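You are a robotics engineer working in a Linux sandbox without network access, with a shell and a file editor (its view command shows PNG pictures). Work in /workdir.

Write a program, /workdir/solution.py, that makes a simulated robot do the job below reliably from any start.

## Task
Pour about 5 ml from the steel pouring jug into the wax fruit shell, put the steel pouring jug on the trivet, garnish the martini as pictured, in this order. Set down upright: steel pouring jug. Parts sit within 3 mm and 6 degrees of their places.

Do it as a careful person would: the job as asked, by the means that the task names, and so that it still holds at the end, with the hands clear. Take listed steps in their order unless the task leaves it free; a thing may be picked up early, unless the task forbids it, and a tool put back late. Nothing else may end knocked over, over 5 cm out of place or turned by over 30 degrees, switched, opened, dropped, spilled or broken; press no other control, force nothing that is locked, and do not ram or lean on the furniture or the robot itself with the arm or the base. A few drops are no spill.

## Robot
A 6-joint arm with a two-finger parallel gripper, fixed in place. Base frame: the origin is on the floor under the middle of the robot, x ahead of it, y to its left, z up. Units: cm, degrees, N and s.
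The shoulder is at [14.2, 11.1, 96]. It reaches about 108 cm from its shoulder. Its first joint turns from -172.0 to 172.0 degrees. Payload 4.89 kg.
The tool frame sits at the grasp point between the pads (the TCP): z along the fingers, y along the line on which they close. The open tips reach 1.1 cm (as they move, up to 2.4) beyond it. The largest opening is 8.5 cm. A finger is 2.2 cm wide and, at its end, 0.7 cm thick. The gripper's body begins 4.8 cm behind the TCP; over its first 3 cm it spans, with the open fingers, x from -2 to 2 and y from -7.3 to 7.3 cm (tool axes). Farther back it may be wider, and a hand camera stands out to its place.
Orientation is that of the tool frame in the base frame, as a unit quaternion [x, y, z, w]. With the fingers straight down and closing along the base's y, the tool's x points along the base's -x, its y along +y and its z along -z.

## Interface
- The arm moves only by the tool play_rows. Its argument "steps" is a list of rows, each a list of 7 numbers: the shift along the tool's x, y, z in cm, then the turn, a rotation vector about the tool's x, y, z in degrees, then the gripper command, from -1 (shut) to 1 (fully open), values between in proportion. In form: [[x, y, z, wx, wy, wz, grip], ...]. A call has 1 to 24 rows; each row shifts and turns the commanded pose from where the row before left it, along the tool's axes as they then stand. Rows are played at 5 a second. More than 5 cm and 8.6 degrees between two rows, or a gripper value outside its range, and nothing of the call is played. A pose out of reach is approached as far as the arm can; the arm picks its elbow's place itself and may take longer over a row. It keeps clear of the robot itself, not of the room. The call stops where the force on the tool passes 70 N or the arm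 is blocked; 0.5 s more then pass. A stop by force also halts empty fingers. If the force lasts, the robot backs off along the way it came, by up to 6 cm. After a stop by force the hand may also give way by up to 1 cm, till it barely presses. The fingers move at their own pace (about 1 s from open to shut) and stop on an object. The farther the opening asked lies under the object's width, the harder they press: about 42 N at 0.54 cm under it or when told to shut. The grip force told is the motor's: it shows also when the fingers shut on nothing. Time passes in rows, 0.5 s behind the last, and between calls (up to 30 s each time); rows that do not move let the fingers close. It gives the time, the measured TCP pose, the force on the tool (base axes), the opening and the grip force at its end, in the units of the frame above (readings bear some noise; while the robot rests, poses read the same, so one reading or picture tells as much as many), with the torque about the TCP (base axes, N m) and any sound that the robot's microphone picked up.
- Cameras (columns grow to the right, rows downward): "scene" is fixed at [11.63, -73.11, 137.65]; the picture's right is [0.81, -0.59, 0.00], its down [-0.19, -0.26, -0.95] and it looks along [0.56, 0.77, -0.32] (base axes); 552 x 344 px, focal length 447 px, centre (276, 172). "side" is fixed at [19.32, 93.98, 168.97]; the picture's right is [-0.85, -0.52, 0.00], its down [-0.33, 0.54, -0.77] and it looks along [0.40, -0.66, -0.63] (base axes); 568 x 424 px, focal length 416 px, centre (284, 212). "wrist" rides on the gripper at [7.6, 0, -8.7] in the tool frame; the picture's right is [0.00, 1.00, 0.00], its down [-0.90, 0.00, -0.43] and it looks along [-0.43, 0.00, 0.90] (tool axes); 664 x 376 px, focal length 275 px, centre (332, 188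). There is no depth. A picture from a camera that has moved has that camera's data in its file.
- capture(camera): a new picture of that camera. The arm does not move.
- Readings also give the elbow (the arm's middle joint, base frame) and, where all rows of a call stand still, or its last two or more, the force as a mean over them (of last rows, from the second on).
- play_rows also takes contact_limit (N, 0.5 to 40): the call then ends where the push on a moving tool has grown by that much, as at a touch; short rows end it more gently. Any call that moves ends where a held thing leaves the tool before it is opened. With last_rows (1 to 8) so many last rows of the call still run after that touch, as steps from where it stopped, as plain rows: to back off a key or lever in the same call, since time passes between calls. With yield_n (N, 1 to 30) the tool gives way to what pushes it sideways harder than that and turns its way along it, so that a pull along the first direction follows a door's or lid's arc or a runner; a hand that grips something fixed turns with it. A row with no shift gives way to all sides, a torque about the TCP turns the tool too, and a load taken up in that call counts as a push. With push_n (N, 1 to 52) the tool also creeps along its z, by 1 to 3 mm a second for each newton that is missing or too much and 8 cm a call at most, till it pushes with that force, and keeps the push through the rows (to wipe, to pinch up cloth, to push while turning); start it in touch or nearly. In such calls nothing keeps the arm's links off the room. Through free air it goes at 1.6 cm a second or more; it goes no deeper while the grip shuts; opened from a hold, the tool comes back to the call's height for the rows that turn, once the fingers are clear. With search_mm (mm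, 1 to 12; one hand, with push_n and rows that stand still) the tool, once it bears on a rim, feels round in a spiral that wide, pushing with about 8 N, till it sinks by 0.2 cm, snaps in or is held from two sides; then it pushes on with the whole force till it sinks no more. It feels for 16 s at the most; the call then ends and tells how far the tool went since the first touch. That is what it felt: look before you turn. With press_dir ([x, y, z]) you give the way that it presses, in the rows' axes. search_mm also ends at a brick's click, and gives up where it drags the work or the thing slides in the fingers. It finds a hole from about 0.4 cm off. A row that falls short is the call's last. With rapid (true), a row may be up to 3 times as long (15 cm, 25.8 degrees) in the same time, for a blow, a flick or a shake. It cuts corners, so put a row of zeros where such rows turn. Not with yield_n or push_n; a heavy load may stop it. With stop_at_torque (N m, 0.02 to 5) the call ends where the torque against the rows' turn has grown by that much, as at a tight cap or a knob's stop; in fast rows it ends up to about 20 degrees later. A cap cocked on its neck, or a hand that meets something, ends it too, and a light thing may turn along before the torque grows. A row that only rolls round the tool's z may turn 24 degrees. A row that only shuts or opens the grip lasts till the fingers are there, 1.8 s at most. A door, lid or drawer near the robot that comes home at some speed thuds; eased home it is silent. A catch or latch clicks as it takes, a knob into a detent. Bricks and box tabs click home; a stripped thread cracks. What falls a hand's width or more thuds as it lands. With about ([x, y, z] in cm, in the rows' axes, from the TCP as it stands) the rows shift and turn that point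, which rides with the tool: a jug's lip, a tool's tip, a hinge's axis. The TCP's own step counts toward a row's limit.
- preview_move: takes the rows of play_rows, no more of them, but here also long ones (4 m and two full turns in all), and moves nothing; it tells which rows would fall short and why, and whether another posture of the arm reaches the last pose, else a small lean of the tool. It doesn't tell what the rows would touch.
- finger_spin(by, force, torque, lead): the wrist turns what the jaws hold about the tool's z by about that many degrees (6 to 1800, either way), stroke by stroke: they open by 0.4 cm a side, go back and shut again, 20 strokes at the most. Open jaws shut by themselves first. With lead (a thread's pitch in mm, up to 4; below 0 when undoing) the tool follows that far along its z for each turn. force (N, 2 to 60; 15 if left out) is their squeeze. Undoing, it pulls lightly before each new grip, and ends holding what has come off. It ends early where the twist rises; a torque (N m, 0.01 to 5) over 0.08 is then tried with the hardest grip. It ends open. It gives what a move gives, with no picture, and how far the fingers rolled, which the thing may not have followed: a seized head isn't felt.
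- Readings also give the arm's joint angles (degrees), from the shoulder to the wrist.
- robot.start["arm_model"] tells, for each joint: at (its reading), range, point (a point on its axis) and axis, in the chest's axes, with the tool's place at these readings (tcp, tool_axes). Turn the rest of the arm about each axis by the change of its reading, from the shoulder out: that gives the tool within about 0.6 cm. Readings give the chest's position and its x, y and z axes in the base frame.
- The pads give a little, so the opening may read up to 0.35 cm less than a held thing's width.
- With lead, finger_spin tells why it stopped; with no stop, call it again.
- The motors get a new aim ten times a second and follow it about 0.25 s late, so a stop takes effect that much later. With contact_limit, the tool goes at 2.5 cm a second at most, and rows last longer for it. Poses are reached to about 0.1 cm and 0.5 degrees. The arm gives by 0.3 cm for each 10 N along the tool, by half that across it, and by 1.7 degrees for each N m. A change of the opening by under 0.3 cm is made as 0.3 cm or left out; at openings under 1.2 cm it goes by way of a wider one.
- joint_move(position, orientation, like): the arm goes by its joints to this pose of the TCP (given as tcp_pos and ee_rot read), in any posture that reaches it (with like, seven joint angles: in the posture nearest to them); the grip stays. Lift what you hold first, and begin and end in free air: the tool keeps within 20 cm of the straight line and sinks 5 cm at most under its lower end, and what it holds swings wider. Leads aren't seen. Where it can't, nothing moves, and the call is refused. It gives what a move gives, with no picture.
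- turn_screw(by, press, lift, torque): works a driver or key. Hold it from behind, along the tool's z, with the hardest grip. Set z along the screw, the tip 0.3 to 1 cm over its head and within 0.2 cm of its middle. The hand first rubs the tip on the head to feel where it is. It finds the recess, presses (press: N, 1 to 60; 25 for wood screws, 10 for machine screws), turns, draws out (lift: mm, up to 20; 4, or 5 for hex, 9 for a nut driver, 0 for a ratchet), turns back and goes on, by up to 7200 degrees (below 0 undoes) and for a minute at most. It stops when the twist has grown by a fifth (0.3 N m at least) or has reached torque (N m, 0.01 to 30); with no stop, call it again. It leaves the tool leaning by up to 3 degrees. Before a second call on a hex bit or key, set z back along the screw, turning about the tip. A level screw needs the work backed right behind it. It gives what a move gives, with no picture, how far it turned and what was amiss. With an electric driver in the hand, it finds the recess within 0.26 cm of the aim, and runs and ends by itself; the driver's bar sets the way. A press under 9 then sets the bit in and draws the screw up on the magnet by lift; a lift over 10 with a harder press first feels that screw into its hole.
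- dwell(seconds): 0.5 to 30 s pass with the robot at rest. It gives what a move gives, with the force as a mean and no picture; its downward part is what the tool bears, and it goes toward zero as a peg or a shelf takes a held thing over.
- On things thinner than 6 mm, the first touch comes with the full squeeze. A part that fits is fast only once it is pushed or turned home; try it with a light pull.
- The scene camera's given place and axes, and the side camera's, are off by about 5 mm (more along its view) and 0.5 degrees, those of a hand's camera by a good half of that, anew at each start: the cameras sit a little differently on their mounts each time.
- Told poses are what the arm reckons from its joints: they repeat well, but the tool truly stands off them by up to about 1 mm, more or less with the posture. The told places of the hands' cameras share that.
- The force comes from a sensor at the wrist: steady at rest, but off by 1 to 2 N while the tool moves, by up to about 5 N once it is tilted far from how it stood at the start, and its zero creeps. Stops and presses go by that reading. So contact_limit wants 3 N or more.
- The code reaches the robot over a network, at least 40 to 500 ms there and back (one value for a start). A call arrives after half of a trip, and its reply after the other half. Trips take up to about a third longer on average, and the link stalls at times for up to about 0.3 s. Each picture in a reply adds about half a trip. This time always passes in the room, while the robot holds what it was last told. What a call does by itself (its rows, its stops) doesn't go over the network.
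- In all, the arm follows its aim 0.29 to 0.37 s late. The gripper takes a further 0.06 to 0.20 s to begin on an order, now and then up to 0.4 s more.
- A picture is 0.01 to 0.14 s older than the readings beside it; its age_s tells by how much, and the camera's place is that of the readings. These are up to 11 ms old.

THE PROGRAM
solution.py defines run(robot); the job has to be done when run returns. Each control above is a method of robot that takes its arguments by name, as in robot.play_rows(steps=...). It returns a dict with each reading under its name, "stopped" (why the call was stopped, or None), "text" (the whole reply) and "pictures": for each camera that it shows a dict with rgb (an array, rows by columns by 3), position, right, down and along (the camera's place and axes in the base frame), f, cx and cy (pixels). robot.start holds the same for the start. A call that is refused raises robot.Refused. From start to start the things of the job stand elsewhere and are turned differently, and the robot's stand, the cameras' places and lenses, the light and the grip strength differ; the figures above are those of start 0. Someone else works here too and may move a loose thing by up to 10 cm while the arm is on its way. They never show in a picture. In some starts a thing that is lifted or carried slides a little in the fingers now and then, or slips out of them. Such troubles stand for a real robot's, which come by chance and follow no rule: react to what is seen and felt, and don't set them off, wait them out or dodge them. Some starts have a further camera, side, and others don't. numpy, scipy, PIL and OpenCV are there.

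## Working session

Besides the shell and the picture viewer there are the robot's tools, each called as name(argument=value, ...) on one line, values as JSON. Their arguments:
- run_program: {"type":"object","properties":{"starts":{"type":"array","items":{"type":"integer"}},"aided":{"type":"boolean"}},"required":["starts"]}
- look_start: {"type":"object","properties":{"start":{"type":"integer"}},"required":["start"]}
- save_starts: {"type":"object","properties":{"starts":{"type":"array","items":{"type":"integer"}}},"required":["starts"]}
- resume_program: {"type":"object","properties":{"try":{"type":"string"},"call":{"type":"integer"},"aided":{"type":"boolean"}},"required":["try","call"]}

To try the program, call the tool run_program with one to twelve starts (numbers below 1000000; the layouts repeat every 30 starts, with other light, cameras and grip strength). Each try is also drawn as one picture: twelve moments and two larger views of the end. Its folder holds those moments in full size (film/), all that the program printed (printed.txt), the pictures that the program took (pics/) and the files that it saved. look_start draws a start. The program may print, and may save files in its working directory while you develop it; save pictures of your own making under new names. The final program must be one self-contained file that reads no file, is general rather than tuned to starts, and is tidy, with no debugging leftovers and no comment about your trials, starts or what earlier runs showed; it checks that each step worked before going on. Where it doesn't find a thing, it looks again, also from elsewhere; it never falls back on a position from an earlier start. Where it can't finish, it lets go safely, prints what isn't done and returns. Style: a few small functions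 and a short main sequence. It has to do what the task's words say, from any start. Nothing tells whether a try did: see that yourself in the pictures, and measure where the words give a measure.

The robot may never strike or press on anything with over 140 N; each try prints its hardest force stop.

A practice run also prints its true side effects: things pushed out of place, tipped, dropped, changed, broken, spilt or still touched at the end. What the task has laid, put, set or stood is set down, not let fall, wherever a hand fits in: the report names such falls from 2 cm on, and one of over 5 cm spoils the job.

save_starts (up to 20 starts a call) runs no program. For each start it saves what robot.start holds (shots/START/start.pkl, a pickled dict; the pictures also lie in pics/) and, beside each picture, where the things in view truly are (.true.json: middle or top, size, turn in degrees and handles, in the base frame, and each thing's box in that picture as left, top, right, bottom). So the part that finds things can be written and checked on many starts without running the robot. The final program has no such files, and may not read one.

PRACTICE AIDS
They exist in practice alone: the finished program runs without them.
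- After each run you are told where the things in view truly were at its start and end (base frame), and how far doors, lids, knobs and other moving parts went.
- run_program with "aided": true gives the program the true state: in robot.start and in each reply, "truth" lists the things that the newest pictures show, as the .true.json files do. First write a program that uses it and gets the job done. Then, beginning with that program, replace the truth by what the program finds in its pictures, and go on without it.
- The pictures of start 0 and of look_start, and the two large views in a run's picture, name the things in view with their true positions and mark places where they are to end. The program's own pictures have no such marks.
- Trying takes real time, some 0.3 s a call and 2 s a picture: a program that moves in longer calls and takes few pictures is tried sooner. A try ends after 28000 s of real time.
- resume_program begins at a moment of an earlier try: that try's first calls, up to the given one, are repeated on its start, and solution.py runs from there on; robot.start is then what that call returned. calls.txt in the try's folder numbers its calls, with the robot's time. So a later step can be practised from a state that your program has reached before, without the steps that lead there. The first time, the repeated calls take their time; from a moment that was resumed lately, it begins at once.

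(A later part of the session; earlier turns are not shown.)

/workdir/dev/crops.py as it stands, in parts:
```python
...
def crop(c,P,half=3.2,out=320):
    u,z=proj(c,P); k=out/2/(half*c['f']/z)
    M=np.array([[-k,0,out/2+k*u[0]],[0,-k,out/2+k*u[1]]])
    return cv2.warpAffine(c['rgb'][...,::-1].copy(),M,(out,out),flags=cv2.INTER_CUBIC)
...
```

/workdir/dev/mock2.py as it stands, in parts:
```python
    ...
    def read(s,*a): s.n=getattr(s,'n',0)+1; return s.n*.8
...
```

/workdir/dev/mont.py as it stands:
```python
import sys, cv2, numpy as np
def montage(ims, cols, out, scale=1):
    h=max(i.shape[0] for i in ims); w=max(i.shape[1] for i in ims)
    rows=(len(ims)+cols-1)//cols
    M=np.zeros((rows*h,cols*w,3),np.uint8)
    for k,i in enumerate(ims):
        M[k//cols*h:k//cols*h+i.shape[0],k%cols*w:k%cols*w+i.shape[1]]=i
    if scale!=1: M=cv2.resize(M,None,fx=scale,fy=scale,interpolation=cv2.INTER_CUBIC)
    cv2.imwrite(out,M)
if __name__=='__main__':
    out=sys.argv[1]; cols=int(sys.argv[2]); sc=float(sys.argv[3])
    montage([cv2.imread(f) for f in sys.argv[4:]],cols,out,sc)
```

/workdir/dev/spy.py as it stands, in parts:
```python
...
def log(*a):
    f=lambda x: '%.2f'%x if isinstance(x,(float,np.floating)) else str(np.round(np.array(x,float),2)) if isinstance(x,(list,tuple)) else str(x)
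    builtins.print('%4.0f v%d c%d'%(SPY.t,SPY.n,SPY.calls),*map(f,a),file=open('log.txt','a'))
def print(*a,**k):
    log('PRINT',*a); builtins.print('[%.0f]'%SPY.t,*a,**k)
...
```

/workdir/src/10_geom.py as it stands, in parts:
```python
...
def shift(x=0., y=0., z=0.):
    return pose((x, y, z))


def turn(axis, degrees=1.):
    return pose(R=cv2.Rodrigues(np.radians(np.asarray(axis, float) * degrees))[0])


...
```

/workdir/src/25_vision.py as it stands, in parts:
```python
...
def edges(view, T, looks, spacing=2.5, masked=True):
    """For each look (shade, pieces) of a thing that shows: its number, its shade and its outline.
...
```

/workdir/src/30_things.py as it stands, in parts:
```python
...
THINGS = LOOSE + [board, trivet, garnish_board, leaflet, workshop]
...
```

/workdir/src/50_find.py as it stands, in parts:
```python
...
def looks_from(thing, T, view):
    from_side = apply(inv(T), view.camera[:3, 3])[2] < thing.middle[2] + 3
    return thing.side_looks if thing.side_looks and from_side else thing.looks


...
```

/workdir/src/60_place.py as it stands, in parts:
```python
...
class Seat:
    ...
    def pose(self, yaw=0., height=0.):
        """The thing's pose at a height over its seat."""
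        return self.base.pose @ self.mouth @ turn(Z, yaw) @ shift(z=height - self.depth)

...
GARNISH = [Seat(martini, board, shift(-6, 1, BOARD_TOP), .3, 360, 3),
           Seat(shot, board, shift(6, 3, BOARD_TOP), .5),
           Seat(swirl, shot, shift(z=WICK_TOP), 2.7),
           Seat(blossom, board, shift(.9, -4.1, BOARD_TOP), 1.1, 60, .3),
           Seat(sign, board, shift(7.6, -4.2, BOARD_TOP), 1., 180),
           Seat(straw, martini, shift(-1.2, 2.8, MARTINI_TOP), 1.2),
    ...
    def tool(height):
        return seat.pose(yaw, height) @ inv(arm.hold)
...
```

run_program(starts=[0,4,5,12], aided=true)

```text
start 0: the program ran to its end; ended at 1330 s after 869 calls; force stops 0; side effects: none; picture: runs/017_start0/film.png
truly, at the start (base frame, cm): steel pouring jug middle [66.4, -9.8, 97.8], turned -167.0 degrees; wax fruit shell middle [63.3, 5.3, 91.1], turned -75.0 degrees; trivet top [86.5, -29.5, 91.8], turned -90.0 degrees; serving board middle [63.7, 20.5, 90.9], turned -157.0 degrees; martini candle middle [70.6, 62.6, 99.9], turned 78.0 degrees; shot glass candle middle [68.3, 43.2, 95.6], turned -48.0 degrees; wax cream swirl middle [60.7, 47.3, 92.4], turned -26.0 degrees; name sign middle [57.0, 47.1, 92.4], turned -93.0 degrees; wax jasmine blossom middle [51.4, 60.9, 91.0], turned -121.0 degrees; wax lime slice middle [59.2, 62.5, 92.4], turned -93.0 degrees; striped wax straw middle [73.9, 44.3, 94.2], turned -93.0 degrees
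truly, at the end (base frame, cm): steel pouring jug middle [84.3, -30.1, 99.6], turned 15.0 degrees; wax fruit shell middle [63.3, 5.3, 91.1], turned -76.0 degrees; trivet top [86.5, -29.5, 91.8], turned -90.0 degrees; serving board middle [63.4, 21.4, 90.9], turned -156.0 degrees; martini candle middle [73.0, 18.8, 94.9], turned -132.0 degrees; shot glass candle middle [59.1, 16.2, 95.3], turned -38.0 degrees; wax cream swirl middle [59.1, 16.2, 97.8], turned -118.0 degrees; name sign middle [55.2, 21.4, 93.8], turned -154.0 degrees; wax jasmine blossom middle [61.0, 24.8, 92.6], turned -43.0 degrees; wax lime slice middle [59.4, 62.5, 92.4], turned -94.0 degrees; striped wax straw middle [73.9, 44.3, 94.2], turned -94.0 degrees
truly, parts that move: kitchen scale tare button slides from 0 (shut) to 2 (open) mm: -0 at the start, -0 to -0 on the way, -0 at the end; hot plate dial turns from 0 (shut) to 240 (open) degrees: 0 at the start, 0 to 0 on the way, 0 at the end
[361] the martini candle does not go in
[872] the name sign does not go in
[888] no way to get hold of the name sign
[910] the serving board is not where it was
[944] the martini candle is not where it was
[988] the martini candle is not where it was
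[1030] the martini candle is not where it was
[1072] the martini candle is not where it was
[1112] the martini candle is not where it was
[1152] the martini candle is not where it was
[1203] the martini candle is not where it was
[1255] the martini candle is not where it was
[1306] the martini candle is not where it was

start 4: the program ran to its end; ended at 1430 s after 984 calls; force stops 1, the hardest at 70 N; side effects: none; picture: runs/017_start4/film.png
truly, at the start (base frame, cm): steel pouring jug middle [43.7, -19.9, 97.8], turned 19.0 degrees; wax fruit shell middle [47.8, -2.0, 91.1], turned -84.0 degrees; trivet top [66.5, -34.5, 91.8], turned -90.0 degrees; serving board middle [44.9, 17.3, 90.9], turned 22.0 degrees; martini candle middle [53.2, 72.4, 94.2], turned -3.0 degrees; shot glass candle middle [41.1, 30.2, 92.0], turned -4.0 degrees; wax cream swirl middle [47.7, 38.1, 92.4], turned -3.0 degrees; name sign middle [37.3, 42.6, 92.4], turned -92.0 degrees; wax jasmine blossom middle [40.2, 61.6, 91.5], turned -126.0 degrees; wax lime slice middle [39.4, 58.0, 92.4], turned -92.0 degrees; striped wax straw middle [54.3, 40.0, 94.2], turned -92.0 degrees
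truly, at the end (base frame, cm): steel pouring jug middle [65.4, -36.2, 99.6], turned 59.0 degrees; wax fruit shell middle [47.8, -2.0, 91.1], turned -84.0 degrees; trivet top [66.5, -34.5, 91.8], turned -90.0 degrees; serving board middle [45.3, 18.9, 90.9], turned 12.0 degrees; martini candle middle [38.2, 23.9, 94.9], turned 14.0 degrees; shot glass candle middle [50.5, 23.1, 95.3], turned -103.0 degrees; wax cream swirl middle [50.6, 23.0, 97.8], turned -35.0 degrees; name sign middle [54.4, 17.0, 93.8], turned -171.0 degrees; wax jasmine blossom middle [46.8, 15.0, 92.6], turned 131.0 degrees; wax lime slice middle [39.3, 58.2, 92.4], turned -93.0 degrees; striped wax straw middle [54.1, 40.0, 94.2], turned -93.0 degrees; martini leaflet middle [71.8, 33.0, 103.3], turned -85.0 degrees; garnish board middle [46.0, 48.9, 90.7], turned -93.0 degrees
truly, parts that move: hot plate dial turns from 0 (shut) to 240 (open) degrees: 0 at the start, 0 to 0 on the way, 0 at the end; kitchen scale tare button slides from 0 (shut) to 2 (open) mm: -0 at the start, -0 to -0 on the way, -0 at the end; garland stem turns from 0 (shut) to 70 (open) degrees: 0 at the start, 0 to 0 on the way, 0 at the end; garland stem turns from 0 (shut) to 70 (open) degrees: 0 at the start, 0 to 0 on the way, 0 at the end; garland stem turns from 0 (shut) to 70 (open) degrees: 0.2 at the start, 0.2 to 0.2 on the way, 0.2 at the end
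[403] the martini candle does not go in
[482] the martini candle is not where it was
[483] the arm was stopped: stopped in row 6: the force on the tool passed its limit at 70 N (the readings are from after the stop); the commanded pose is now the measured one
[583] the shot glass candle does not go in
[910] the name sign does not sit right
[1049] the name sign does not go in
[1141] the serving board is not where it was
[1177] the martini candle is not where it was
[1222] the martini candle is not where it was
[1266] the martini candle is not where it was
[1311] the martini candle is not where it was
[1350] the martini candle is not where it was
[1390] the martini candle is not where it was
[1414] no way to get hold of the wax fruit shell
[1419] no way to get hold of the wax fruit shell
[1425] no way to get hold of the wax fruit shell

start 5: the program ran to its end; ended at 1823 s after 1091 calls; force stops 0; side effects: none; picture: runs/017_start5/film.png
truly, at the start (base frame, cm): steel pouring jug middle [51.6, 1.4, 97.8], turned -45.0 degrees; wax fruit shell middle [49.6, 14.8, 91.1], turned -90.0 degrees; trivet top [71.5, -19.5, 91.8], turned -90.0 degrees; serving board middle [52.9, 35.0, 90.9], turned -103.0 degrees; martini candle middle [62.2, 75.2, 99.9], turned -81.0 degrees; shot glass candle middle [47.9, 52.5, 95.6], turned 171.0 degrees; wax cream swirl middle [48.5, 65.9, 92.4], turned 101.0 degrees; name sign middle [42.5, 57.5, 92.4], turned -90.0 degrees; wax jasmine blossom middle [38.7, 68.9, 92.0], turned 41.0 degrees; wax lime slice middle [44.0, 73.0, 92.4], turned -90.0 degrees; striped wax straw middle [59.5, 55.5, 94.2], turned -90.0 degrees
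truly, at the end (base frame, cm): steel pouring jug middle [71.3, -20.9, 99.6], turned 40.0 degrees; wax fruit shell middle [49.6, 14.8, 91.1], turned -90.0 degrees; trivet top [71.5, -19.5, 91.8], turned -90.0 degrees; serving board middle [52.9, 34.9, 90.9], turned -103.0 degrees; martini candle middle [48.3, 84.8, 94.2], turned -172.0 degrees; shot glass candle middle [54.4, 28.4, 95.3], turned 127.0 degrees; wax cream swirl middle [54.4, 28.5, 97.8], turned 91.0 degrees; name sign middle [47.0, 28.6, 93.3], turned -104.0 degrees; wax jasmine blossom middle [48.7, 35.0, 92.6], turned 16.0 degrees; wax lime slice middle [44.0, 73.0, 92.4], turned -90.0 degrees; striped wax straw middle [59.5, 55.5, 94.2], turned -90.0 degrees
truly, parts that move: kitchen scale tare button slides from 0 (shut) to 2 (open) mm: -0 at the start, -0 to -0 on the way, -0 at the end; garland stem turns from 0 (shut) to 70 (open) degrees: -0.5 at the start, -0.5 to -0.1 on the way, -0.5 at the end; hot plate dial turns from 0 (shut) to 240 (open) degrees: 0 at the start, 0 to 0 on the way, 0 at the end; garland stem turns from 0 (shut) to 70 (open) degrees: 0 at the start, 0 to 0 on the way, 0 at the end; garland stem turns from 0 (shut) to 70 (open) degrees: -0.1 at the start, -0.1 to -0.1 on the way, -0.1 at the end; garland stem turns from 0 (shut) to 70 (open) degrees: 0.6 at the start, 0.6 to 0.6 on the way, 0.6 at the end
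[226] the steel pouring jug was not found
[329] no place to look from
[773] the martini candle does not go in
[918] the martini candle does not go in
[1067] the martini candle does not go in
[1176] the shot glass candle is not where it was
[1410] the name sign does not go in
[1624] the name sign does not sit right
[1752] the name sign does not go in
[1770] no way to get hold of the striped wax straw
[1775] no way to get hold of the striped wax straw
[1783] no way to get hold of the striped wax straw
[1789] no way to get hold of the wax lime slice
[1795] no way to get hold of the wax lime slice
[1801] no way to get hold of the wax lime slice
[1808] no way to get hold of the wax fruit shell
[1814] no way to get hold of the wax fruit shell
[1819] no way to get hold of the wax fruit shell

start 12: the program ran to its end; ended at 2036 s after 1233 calls; force stops 0; side effects: none; picture: runs/017_start12/film.png
truly, at the start (base frame, cm): steel pouring jug middle [58.1, -5.8, 97.8], turned 67.0 degrees; wax fruit shell middle [52.6, 16.1, 91.1], turned -72.0 degrees; trivet top [76.5, -19.5, 91.8], turned -90.0 degrees; serving board middle [54.7, 37.2, 90.9], turned -2.0 degrees; martini candle middle [60.9, 71.9, 99.9], turned 11.0 degrees; shot glass candle middle [65.4, 59.9, 95.6], turned 102.0 degrees; wax cream swirl middle [48.4, 50.7, 91.7], turned -19.0 degrees; name sign middle [47.5, 57.5, 92.4], turned -90.0 degrees; wax jasmine blossom middle [43.8, 63.9, 91.5], turned -91.0 degrees; wax lime slice middle [49.0, 73.0, 92.4], turned -90.0 degrees; striped wax straw middle [64.5, 55.5, 94.2], turned -90.0 degrees
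truly, at the end (base frame, cm): steel pouring jug middle [75.4, -21.3, 99.6], turned 64.0 degrees; wax fruit shell middle [52.6, 16.1, 91.1], turned -72.0 degrees; trivet top [76.5, -19.5, 91.8], turned -90.0 degrees; serving board middle [54.7, 37.2, 90.9], turned -3.0 degrees; martini candle middle [60.8, 72.3, 99.9], turned 16.0 degrees; shot glass candle middle [65.4, 59.9, 95.6], turned 105.0 degrees; wax cream swirl middle [65.5, 59.9, 98.1], turned -15.0 degrees; name sign middle [61.9, 32.6, 92.8], turned 178.0 degrees; wax jasmine blossom middle [55.3, 33.1, 92.6], turned -67.0 degrees; wax lime slice middle [58.7, 70.7, 108.3], turned 16.0 degrees; striped wax straw middle [58.9, 74.6, 109.4], turned -102.0 degrees
truly, parts that move: hot plate dial turns from 0 (shut) to 240 (open) degrees: 0 at the start, 0 to 0 on the way, 0 at the end; kitchen scale tare button slides from 0 (shut) to 2 (open) mm: -0 at the start, -0 to -0 on the way, -0 at the end; thermometer needle turns from -45 (shut) to 225 (open) degrees: 0 at the start, 0 to 0 on the way, 0 at the end; garland stem turns from 0 (shut) to 70 (open) degrees: -0.1 at the start, -0.1 to -0.1 on the way, -0.1 at the end
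[582] the martini candle does not go in
[723] the martini candle does not go in
[868] the martini candle does not go in
[911] no clear way for the arm
[944] no clear way for the arm
[977] no clear way for the arm
[1173] the wax jasmine blossom does not go in
[1316] the wax jasmine blossom does not go in
[1627] the striped wax straw does not sit right
[1742] the striped wax straw does not sit right
[1853] the striped wax straw does not sit right
[2002] the wax lime slice does not sit right
[2019] no way to get hold of the wax fruit shell
[2026] no way to get hold of the wax fruit shell
[2032] no way to get hold of the wax fruit shell
```

```bash
cd /workdir; for k in 0 12; do echo == $k; grep -v "sweep\|inspect\|refit" runs/017_start$k/log.txt | sed 's/stopped in row/row/; s/(the readings.*//; s/the push on the tool.*//' | cut -c1-190 | head -34; done
```

```text
== 0
 136 v31 c65 gripped steel pouring jug [-0.06  0.01 -0.03 -0.24  0.28  0.2 ] 0.73 41.40 [-2.5 -0.2  0.7]
 137 v31 c66 lifted 0.73 41.90 [-1.9 -0.8 -4.6]
 138 v33 c68 hold 0.80 [ 0.22 -0.27 -0.16 -1.18  0.87  2.69]
 153 v34 c74 hold 0.72 [-0.02 -0.01 -0.01 -0.49  0.03 -0.2 ]
 158 v36 c78 nod 78.50 0.00
 162 v37 c80 nod 78.90 0.00
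 165 v38 c82 nod 79.30 0.00
 168 v39 c84 nod 79.70 0.00
 171 v40 c86 nod 80.10 0.00
 175 v41 c88 nod 80.50 0.00
 178 v42 c90 nod 80.90 0.00
 181 v43 c92 nod 81.30 0.00
 184 v44 c94 nod 81.70 0.13
 188 v45 c96 nod 81.91 0.30
 191 v46 c98 nod 82.13 0.26
 194 v47 c100 nod 82.33 0.30
 197 v48 c102 nod 82.53 1.44
 200 v49 c104 nod 82.64 2.03
 204 v50 c106 nod 82.70 2.96
 207 v51 c108 nod 82.80 3.35
 210 v52 c110 nod 83.04 3.98
 213 v53 c112 nod 83.10 4.74
 221 v55 c116 hold 0.76 [-0.07 -0.   -0.08  1.05  2.49 -1.15]
 233 v55 c120 jug down 0.81
 250 v61 c134 plan martini candle 1.10 [ -0.2    0.76  -6.42  56.09 -43.04  93.34] [0.76 0.  ]
 268 v63 c142 gripped martini candle [-0.02  0.07 -0.02  0.07  0.09  0.1 ] 0.77 41.50 [-0.6 -0.1  3.5]
 269 v63 c143 lifted 0.77 41.60 [0.  0.1 0.7]
 290 v67 c155 lowered martini candle [0. 0.] left 0.50 [ 0.   -0.04] [ 1.3  0.8 -1.1] [0.08 0.01 0.2 ] row 8: the force on the tool changed by as much as was asked; the commanded pose now li
 294 v67 c158 lowered martini candle [0.17 0.  ] left 0.49 [ 0.18 -0.02] [ 1.9  1.4 -0.2] [-0.08  0.12  0.25] row 8: the force on the tool changed by as much as was asked; the commanded pose
 298 v67 c161 lowered martini candle [0.09 0.15] left 0.53 [0.07 0.18] [ 1.9  1.1 -1.7] [0.09 0.06 0.27] row 8: the force on the tool changed by as much as was asked; the commanded pose now 
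 302 v67 c164 lowered martini candle [-0.08  0.15] left 0.51 [-0.09  0.09] [ 2.8  0.9 -1. ] [0.06 0.11 0.28] row 7: the force on the tool changed by as much as was asked; the commanded pose 
 306 v67 c167 lowered martini candle [-0.17  0.  ] left 0.52 [-0.15 -0.04] [ 1.9  1.3 -1. ] [0.02 0.09 0.27] row 8: the force on the tool changed by as much as was asked; the commanded pose 
 310 v67 c170 lowered martini candle [-0.09 -0.15] left 0.54 [-0.07 -0.13] [ 2.1  1.  -0.8] [0.01 0.12 0.23] row 7: the force on the tool changed by as much as was asked; the commanded pose 
 314 v67 c173 lowered martini candle [ 0.08 -0.15] left 0.52 [ 0.08 -0.18] [ 1.5  0.9 -1.4] [0.13 0.03 0.22] row 8: the force on the tool changed by as much as was asked; the commanded pose 
== 12
 308 v64 c136 gripped steel pouring jug [ 0.02 -0.02 -0.01  0.11 -0.34  0.21] 0.65 43.70 [ 1.2 -1.6  0. ]
 310 v64 c137 lifted 0.65 43.80 [ 0.7 -1.2 -4.5]
 311 v66 c139 hold 0.75 [ 0.06 -0.2   0.02  0.69 -0.42 -0.78]
 324 v67 c144 hold 0.54 [ 0.01 -0.02 -0.02 -0.54  0.25  0.01]
 331 v69 c148 nod 78.50 0.00
 334 v70 c150 nod 78.90 0.00
 338 v71 c152 nod 79.30 0.00
 342 v72 c154 nod 79.70 0.00
 346 v73 c156 nod 80.10 0.00
 350 v74 c158 nod 80.50 0.00
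 354 v75 c160 nod 80.90 0.00
 357 v76 c162 nod 81.30 0.00
 361 v77 c164 nod 81.70 0.00
 365 v78 c166 nod 82.10 0.00
 369 v79 c168 nod 82.50 0.22
 373 v80 c170 nod 82.72 0.80
 376 v81 c172 nod 82.78 1.52
 380 v82 c174 nod 82.85 2.76
 384 v83 c176 nod 82.98 3.98
 388 v84 c178 nod 83.10 5.20
 397 v86 c182 hold 0.68 [ 0.16 -0.05  0.07 -0.42  4.58  0.95]
 406 v86 c185 jug down 0.73
 428 v92 c199 plan wax cream swirl 0.61 [-0.    0.   -2.55  0.    0.   15.  ] [  3.3 195. ]
 443 v95 c208 gripped wax cream swirl [-0.   -0.12  0.05  0.1  -0.06  0.19] 3.15 24.80 [-0.1 -1.5 -0.7]
 444 v95 c209 lifted 3.15 24.80 [-0.1 -1.3 -1.2]
 456 v96 c215 lowered wax cream swirl [0. 0.] left 0.08 [0.02 0.03] [-0.3 -0.1  0.8] [ 0.   -0.01  0.01] row 6: the force on the tool changed by as much as was asked; the commanded pose now 
 472 v100 c224 plan martini candle 0.51 [  0.56  -0.56  -6.42 -24.3  -58.65 -40.43] [0.76 0.  ]
 488 v103 c233 gripped martini candle [ 0.07  0.    0.05  0.07  0.11 -0.04] 0.75 43.40 [-2.3 -2.  -0.4]
 490 v103 c234 lifted 0.75 43.70 [-2.2 -1.3 -3.6]
 504 v107 c243 lowered martini candle [0. 0.] left 0.72 [-0.05 -0.05] [-3.  -0.4 -0.6] [ 0.01 -0.25 -0.05] row 5: the force on the tool changed by as much as was asked; the commanded pose no
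 509 v107 c246 lowered martini candle [0.17 0.  ] left 0.72 [0.2  0.01] [-2.4 -0.8 -3.3] [ 0.09 -0.19 -0.02] row 6: the force on the tool changed by as much as was asked; the commanded pose 
 513 v107 c249 lowered martini candle [0.09 0.15] left 0.68 [0.12 0.12] [-2.8 -1.2 -0.6] [ 0.09 -0.24  0.01] row 5: the force on the tool changed by as much as was asked; the commanded pose 
 517 v107 c252 lowered martini candle [-0.08  0.15] left 0.70 [-0.1  0.2] [-3.  -0.1 -0.3] [-0.04 -0.26 -0.11] row 6: the force on the tool changed by as much as was asked; the commanded pos
 521 v107 c255 lowered martini candle [-0.17  0.  ] left 0.71 [-0.21 -0.02] [-2.5 -0.6 -0.5] [ 0.02 -0.26 -0.03] row 6: the force on the tool changed by as much as was asked; the commanded p
```

View /workdir/runs/017_start0/film.png

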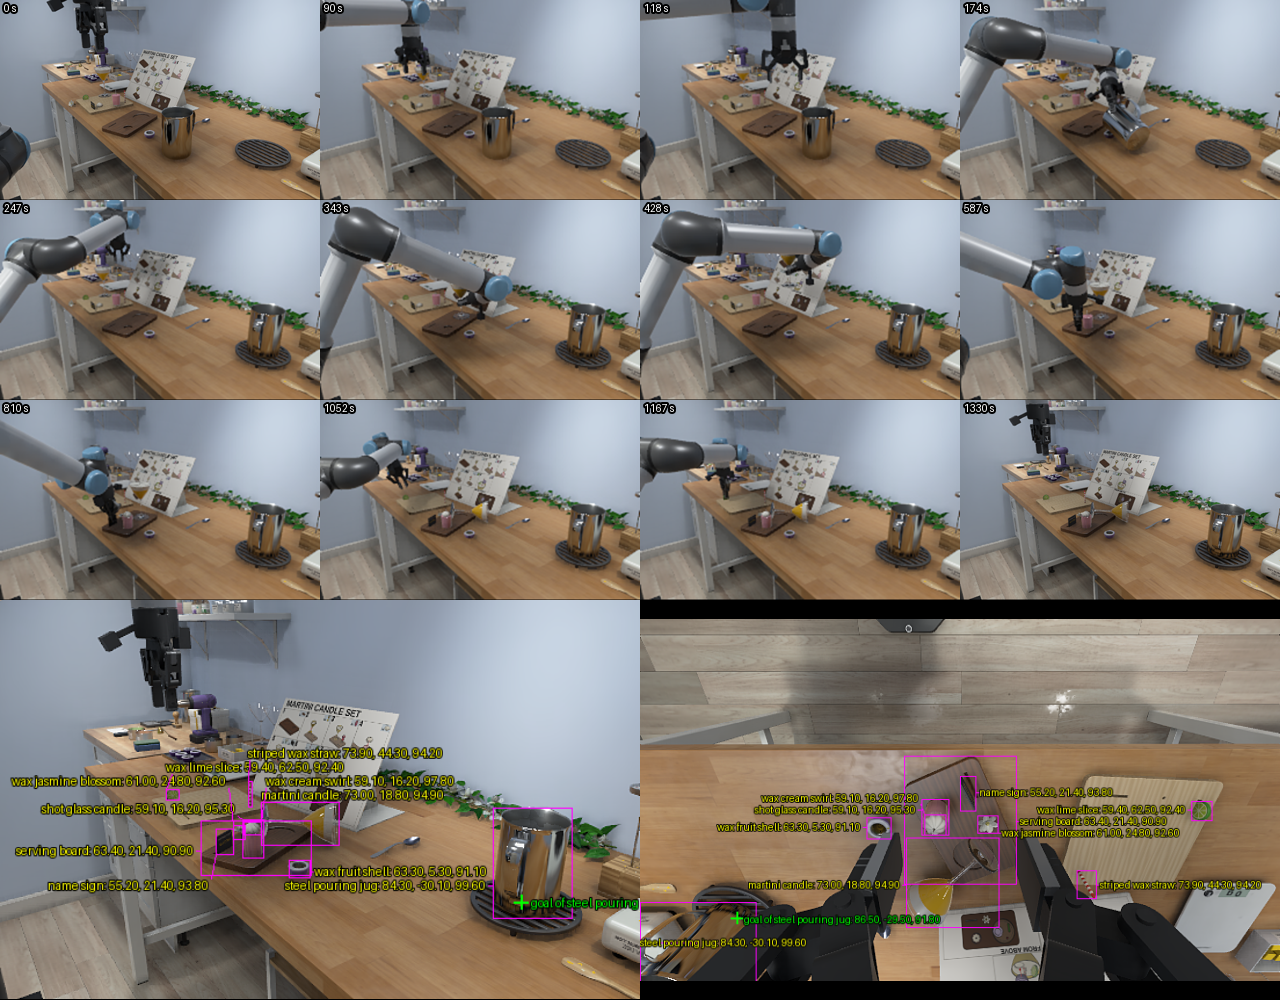

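```bash
cd /workdir && cat > dev/lg.py <<'E'
import sys,re
d=sys.argv[1]; t0,t1=(int(a) for a in sys.argv[2:4]); skip=sys.argv[4].split(',') if len(sys.argv)>4 else []
N={'steel pouring jug':'jug','wax fruit shell':'shell','martini candle':'martini','shot glass candle':'shot','wax cream swirl':'swirl','wax jasmine blossom':'blossom','name sign':'sign','wax lime slice':'lime','striped wax straw':'straw','serving board':'board'}
pk=[]
def flush():
    global pk
    if pk: print('     pecks',' '.join(pk)); pk=[]
for l in open(f'/workdir/runs/{d}/log.txt'):
    w=l.split()
    if not t0<=int(w[0])<=t1 or w[3] in skip: continue
    for a,b in N.items(): l=l.replace(a,b)
    l=re.sub(r' stopped in row.*| row \d+:.*','',l.strip()) if w[3]=='lowered' else l.strip()
    l=re.sub(r' +',' ',l).replace('[ ','[').replace(' ]',']').replace('0.','.').replace('1.0 ','1 ') if 0 else re.sub(r'(?<![0-9])0\.(?=[0-9])','.',re.sub(r' +',' ',l).replace('[ ','[').replace(' ]',']'))
    if w[3]=='lowered' and '[0. 0.] left' not in l: pk.append(l.split('left ')[1].split()[0]); continue
    flush(); print(l[:170])
flush()
E
python dev/lg.py 017_start0 0 135 | cut -c1-110; python dev/lg.py 017_start0 222 950 nod
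```

```text
4 v2 c4 sweep trivet [1. 86.45 -29.59 91.48] [1. 86.5 -29.6 91.43]
13 v6 c12 sweep leaflet [.72 82.98 36.33 91.33] [.71 83.13 36.35 91.11]
13 v6 c12 sweep jug [.59 64.25 -10.31 105.6] [.59 76.62 80.12 104.86]
13 v6 c12 sweep garnish board [.83 65.83 53.14 91.12] [.43 69.63 52.95 91.15]
13 v6 c12 sweep board [.73 63.49 20.26 91.85] [.38 87.24 -31.53 91.51]
13 v6 c12 sweep shell [.86 63.24 5.23 91.99] [.36 87.65 -22.46 92.99]
52 v10 c20 sweep martini [.64 70.69 62.5 105.32] [.25 82.16 73.65 104.01]
52 v10 c20 sweep shot [.62 68.38 43.15 95.91] [.61 68.4 43.18 95.85]
52 v10 c20 sweep lime [.96 59.24 62.41 92.27] [.23 51.2 59.65 90.62]
52 v10 c20 sweep straw [.72 73.9 44.18 95.25] [.32 48.84 47.27 89.92]
52 v10 c20 sweep sign [.9 57.09 46.92 92.66] [.79 63.05 40.42 91.56]
52 v10 c20 sweep swirl [.85 60.79 47.2 92.47] [.42 55.84 64. 91.43]
52 v10 c20 sweep blossom [.69 50.59 60.38 91.33] [.35 50.3 59.95 91.89]
87 v13 c26 inspect martini .60 [-.07 -.06 .05] .00
95 v16 c32 inspect board .72 [.15 .1 -.05] .00
101 v19 c38 inspect jug .69 [.07 .03 0.] .00
107 v22 c44 inspect trivet .73 [-.15 .02 .24] .00
115 v25 c50 inspect shell .94 [.17 .03 .09] .00
122 v28 c56 inspect jug .64 [.08 -0. -.44] .00
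131 v31 c63 refit jug .54 [-.08 .01 .13 0. 0. .75] 3
233 v55 c120 jug down .81
242 v58 c128 inspect jug .66 [.11 .08 .01] .00
250 v61 c134 inspect martini .63 [-.01 .21 -.01] .00
250 v61 c134 plan martini 1.10 [-.2 .76 -6.42 56.09 -43.04 93.34] [.76 0.]
263 v63 c140 refit martini .53 [0. -.24 .27 0. -0. -.18] 2
268 v63 c142 gripped martini [-.02 .07 -.02 .07 .09 .1] .77 41.50 [-.6 -.1 3.5]
269 v63 c143 lifted .77 41.60 [0. .1 .7]
287 v67 c153 refit board .69 [-.11 .26 -.07 -0. -0. -1.63] 3
290 v67 c155 lowered martini [0. 0.] left .50 [0. -.04] [1.3 .8 -1.1] [.08 .01 .2]
     pecks .49 .53 .51 .52 .54 .52 .54 .53 .53 .51 .50 .52 .52 .53 .54 .51 .51 .52
361 v67 c210 PRINT the martini does not go in
397 v70 c225 inspect martini .71 [-.2 .16 -.16] .00
397 v70 c225 plan martini 1.16 [-.2 .76 -6.42 56.09 -43.04 93.34] [.76 0.]
410 v72 c231 refit martini .47 [-.02 -.06 .13 -0. -0. -.22] 2
415 v72 c233 gripped martini [-.04 -0. -.01 -.03 .06 .01] .77 41.70 [.2 .7 3.9]
416 v72 c234 lifted .77 41.80 [.5 .6 .6]
434 v76 c244 refit board .67 [-.14 -.22 -.11 -0. -0. -.35] 3
437 v76 c246 lowered martini [0. 0.] left .61 [-0. -.02] [1.2 2.1 -1.6] [0. .11 .28]
     pecks .63 .58 .16
460 v80 c264 inspect martini .68 [.09 -.01 -.17] .00
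460 v80 c264 refit board .68 [.12 -.1 -.01 -0. -0. 2.26] 3
460 v80 c264 seated martini [-.1 .3 0.] .00 -2.60
460 v80 c264 plan martini .22 [-0. .79 -6.42 48.25 -48.25 80.31] [.76 0.]
469 v83 c271 refit martini .51 [-.01 .08 .13 0. 0. -.09] 3
473 v83 c273 gripped martini [.02 -.06 -.02 -.11 .12 .06] .77 42.10 [-1.4 -.1 -1.7]
474 v83 c274 lifted .77 41.60 [1. .9 -4.8]
480 v87 c281 refit board .67 [-.05 .33 .12 -0. -0. -1.74] 3
484 v87 c283 lowered martini [0. 0.] left .38 [-.02 .08] [1. 1.5 -2.1] [.15 .07 .21]
     pecks .45 .38 -.02
508 v91 c301 inspect martini .65 [.06 .13 -.14] .00
508 v91 c301 refit board .62 [-.05 -.29 -.1 -0. 0. 1.01] 3
508 v91 c301 seated martini [-.01 .11 -.07] .00 -1.46
514 v94 c307 inspect shot .41 [-.05 .02 .09] .16
514 v94 c307 plan shot .26 [-0. -0. -5.7 -0. -0. -150.] [4.2 165.]
522 v97 c314 refit shot .44 [.07 .01 -.04 .04 -0. 0.] 3
526 v97 c316 gripped shot [.04 .03 -.01 0. -.15 -.09] 4.25 40.30 [-.5 .1 .9]
527 v97 c317 lifted 4.25 40.70 [-.4 -.2 -.9]
536 v101 c326 refit board .65 [-.04 -.16 .17 0. 0. .83] 3
540 v101 c328 lowered shot [0. 0.] left .44 [.02 -.07] [-.2 -1.3 -.1] [.03 .02 .02]
     pecks .53 .59 .57 .48 -.13
571 v105 c352 inspect shot .35 [-.1 .04 .04] .08
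577 v108 c358 sweep shot [.44 59.41 15.53 95.73] [.44 59.41 15.52 95.77]
585 v111 c364 inspect shot .34 [-.09 -.1 -.05] .05
590 v114 c370 inspect shot .31 [-.09 -.1 -.04] .14
595 v117 c376 sweep shot [.46 59.35 15.54 95.77] [.46 59.35 15.52 95.83]
603 v120 c382 inspect shot .36 [-.01 -.15 -.04] .15
608 v123 c388 inspect shot .37 [-.04 -.1 -.12] .09
608 v123 c388 refit board .71 [.07 .11 .04 -0. 0. -.06] 3
608 v123 c388 seated shot [.12 -.05 -.12] .09 7.24
613 v126 c394 inspect swirl .78 [.02 .11 .05] .00
613 v126 c394 plan swirl .35 [-0. -0. -2.55 -0. -0. -150.] [3.3 285.]
622 v129 c401 refit swirl .78 [-.03 .05 0. 0. 0. -.25] 3
625 v129 c403 gripped swirl [.06 .03 -.03 -.21 .25 -.11] 3.17 27.60 [-.6 .5 .3]
627 v129 c404 lifted 3.17 27.50 [-.4 .1 .5]
633 v132 c409 refit shot .51 [-.02 -.08 .19 .01 -.01 -0.] 2
643 v132 c412 lowered swirl [0. 0.] left -.16 [-.04 -0.] [0. -.4 1.5] [.08 0. .01]
651 v136 c421 inspect swirl .91 [.01 -.01 -.03] .00
651 v136 c421 refit shot .33 [.05 -.06 -.18 .07 .03 0.] 3
651 v136 c421 seated swirl [-.08 .06 -.02] .00 .39
659 v139 c427 inspect blossom .55 [.06 .11 .24] 65.18
659 v139 c427 plan blossom 1.47 [.72 .19 -4.73 3.93 -29.83 14.65] [3.5 120.]
670 v142 c434 refit blossom .81 [.04 -.06 .05 -.2 -.35 -.59] 3
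674 v142 c436 gripped blossom [-.01 -.03 .02 -.05 -.19 .33] 3.48 25.40 [1.3 1. 2.3]
676 v142 c437 lifted 3.48 24.70 [1.1 .7 1.9]
695 v146 c448 refit board .59 [.18 -.05 -.11 0. -0. -.59] 3
699 v146 c450 lowered blossom [0. 0.] left 1.02 [.09 .03] [.2 0. 1.4] [.15 .01 .04]
     pecks .04
713 v150 c462 inspect blossom .51 [-.04 -.06 -.04] .23
713 v150 c462 refit board .61 [.02 -.13 .04 -0. -0. .71] 3
713 v150 c462 seated blossom [-.15 .17 -.04] .23 -.64
720 v153 c468 inspect sign .83 [-.09 .18 .04] 1.40
720 v153 c468 plan sign 1.72 [.84 0. -4.26 46.59 0. -173.87] [.3 180.]
726 v156 c475 refit sign .92 [-.01 .09 .25 -.34 .05 .12] 3
729 v156 c477 gripped sign [.02 .03 .02 .07 -.28 -.17] .29 36.60 [1.9 1.1 -.4]
731 v156 c478 lifted .29 36.30 [.7 .5 -.8]
737 v158 c483 refit board .49 [.02 .17 .31 0. 0. -.68] 1
741 v158 c485 lowered sign [0. 0.] left .78 [-.07 -.03] [1.4 .7 2.] [-.14 .35 -.03]
     pecks .12
755 v162 c497 inspect sign .73 [-.02 .11 -.92] .10
755 v162 c497 refit board .64 [-.14 -.06 -.18 -0. 0. .51] 3
755 v162 c497 seated sign [-.11 -.01 -.62] .10 -.13
755 v162 c497 plan sign 2.06 [.44 0. -4.42 23.49 0. -178.46] [.3 180.]
760 v164 c502 refit sign .61 [.1 -.1 .06 -.15 0. .03] 2
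764 v164 c504 gripped sign [-0. -.02 0. .14 .03 .19] .29 37.00 [.6 .2 2.]
765 v164 c505 lifted .29 36.20 [.3 .3 1.2]
767 v166 c508 refit board .64 [-.02 .07 -.12 -0. 0. -1.] 1
772 v166 c510 lowered sign [0. 0.] left .46 [.07 -.06] [1.3 .2 1.6] [-.06 .12 .04]
     pecks .49 .54 .56 .53 .54 .44 .56 .55 .56 .56 .55 .55 .56 .55 .58 .56 .56 .55
872 v166 c565 PRINT the sign does not go in
888 v169 c576 inspect sign .54 [.3 .04 -.92] .69
888 v169 c576 refit board .65 [-.1 -.07 .11 -0. 0. .87] 3
888 v169 c576 seated sign [-.34 .17 -.57] .69 5.36
888 v169 c576 PRINT no way to get hold of the sign
896 v172 c582 inspect sign .47 [-.05 -.14 .5] 1.19
896 v172 c582 refit board .49 [.25 .06 -.18 -0. -0. .24] 3
896 v172 c582 seated sign [-.5 .19 .1] 1.19 4.21
896 v172 c582 plan sign 2.29 [.84 0. -4.26 0. -30. 0.] [.3 180.]
901 v174 c587 refit sign .54 [-.57 .22 .17 .01 .01 -.46] 2
905 v174 c589 gripped sign [-.01 -0. .02 .16 .01 -.08] .33 36.50 [0. -.5 1.9]
906 v174 c590 lifted .33 36.30 [1.8 .6 -2.6]
910 v177 c595 refit board .08 [-.26 -.34 -.33 0. 0. 1.04] 2
910 v177 c595 PRINT the board is not where it was
927 v180 c606 inspect straw .68 [-.09 .07 -.08] .44
927 v180 c606 plan straw .16 [-0. -0. -7.19 -0. 0. -75.] [.6 120.]
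932 v182 c611 refit straw .67 [.05 .01 -.04 .06 .01 -0.] 2
936 v182 c613 gripped straw [0. -.04 .04 .14 .32 -.05] .59 40.30 [-.5 -.3 .9]
938 v182 c614 lifted .59 40.00 [.1 .1 -.1]
944 v186 c621 refit martini .09 [-.29 -.24 -.15 -0. -0. 1.47] 3
944 v186 c621 PRINT the martini is not where it was
```

```bash
cd /workdir && cat >> dev/util.py <<'E'
log=lambda *a:None
BYNAME={t.name:t for t in THINGS}
def restore(v):
    for t in THINGS: t.pose=v.r['poses'][t.name]
_load=load
def load(d,i):
    v=_load(d,i); v.held=BYNAME.get(v.r['held']); v.hold=v.r['hold']; return v
def truepose(v,th):
    t=v.truth[th.name]; P=pose(t['centre'])@turn(Z,t['yaw'])@shift(z=-t['size'][2]/2)
    return P@shift(2.15) if th is jug else P@turn(Z,90) if th is lime else P
def draw(v,items,k=1,crop=None):
    im=cv2.resize((255*(v.rgb[...,::-1]/255)**.8).astype(np.uint8),None,fx=k,fy=k,interpolation=cv2.INTER_CUBIC)
    for T,looks,col in items:
        for _,sh,p,n,uv in edges(v,T,looks,4):
            for a in uv: cv2.circle(im,tuple((16*((a+.5)*k-.5)).round().astype(int)),14,col,-1,cv2.LINE_AA,4)
    if crop is not None: im=im[int(crop[1]*k):int(crop[3]*k),int(crop[0]*k):int(crop[2]*k)].copy()
    cv2.putText(im,str(v.i),(5,18),0,.6,(0,0,255),2); return im
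E
cat > dev/h1.py <<'E'
exec(open('dev/util.py').read())
d=sys.argv[1]; ims=[]
for i in map(int,sys.argv[2].split(',')):
    v=load(d,i); n=load(d,i+1); items=[]
    if v.held: items.append((v.tool@v.hold,looks_from(v.held,v.tool@v.hold,v),(0,255,255)))
    seat=[s for s in GARNISH if s.thing is v.held]
    for b in ([seat[0].base] if seat else [BYNAME[x] for x in BYNAME if len(sys.argv)>5 and sys.argv[5] in x]): items.append((n.r['poses'][b.name] if n.r['poses'][b.name] is not None else v.r['poses'][b.name],b.looks,(0,255,0)))
    ims.append(draw(v,items,float(sys.argv[4])))
montage(ims,int(sys.argv[3]),'dev/m.png',1)
E
python dev/h1.py 017_start0 65,67,101,132,146,158 2 1.1
```

```text
(no output)
```

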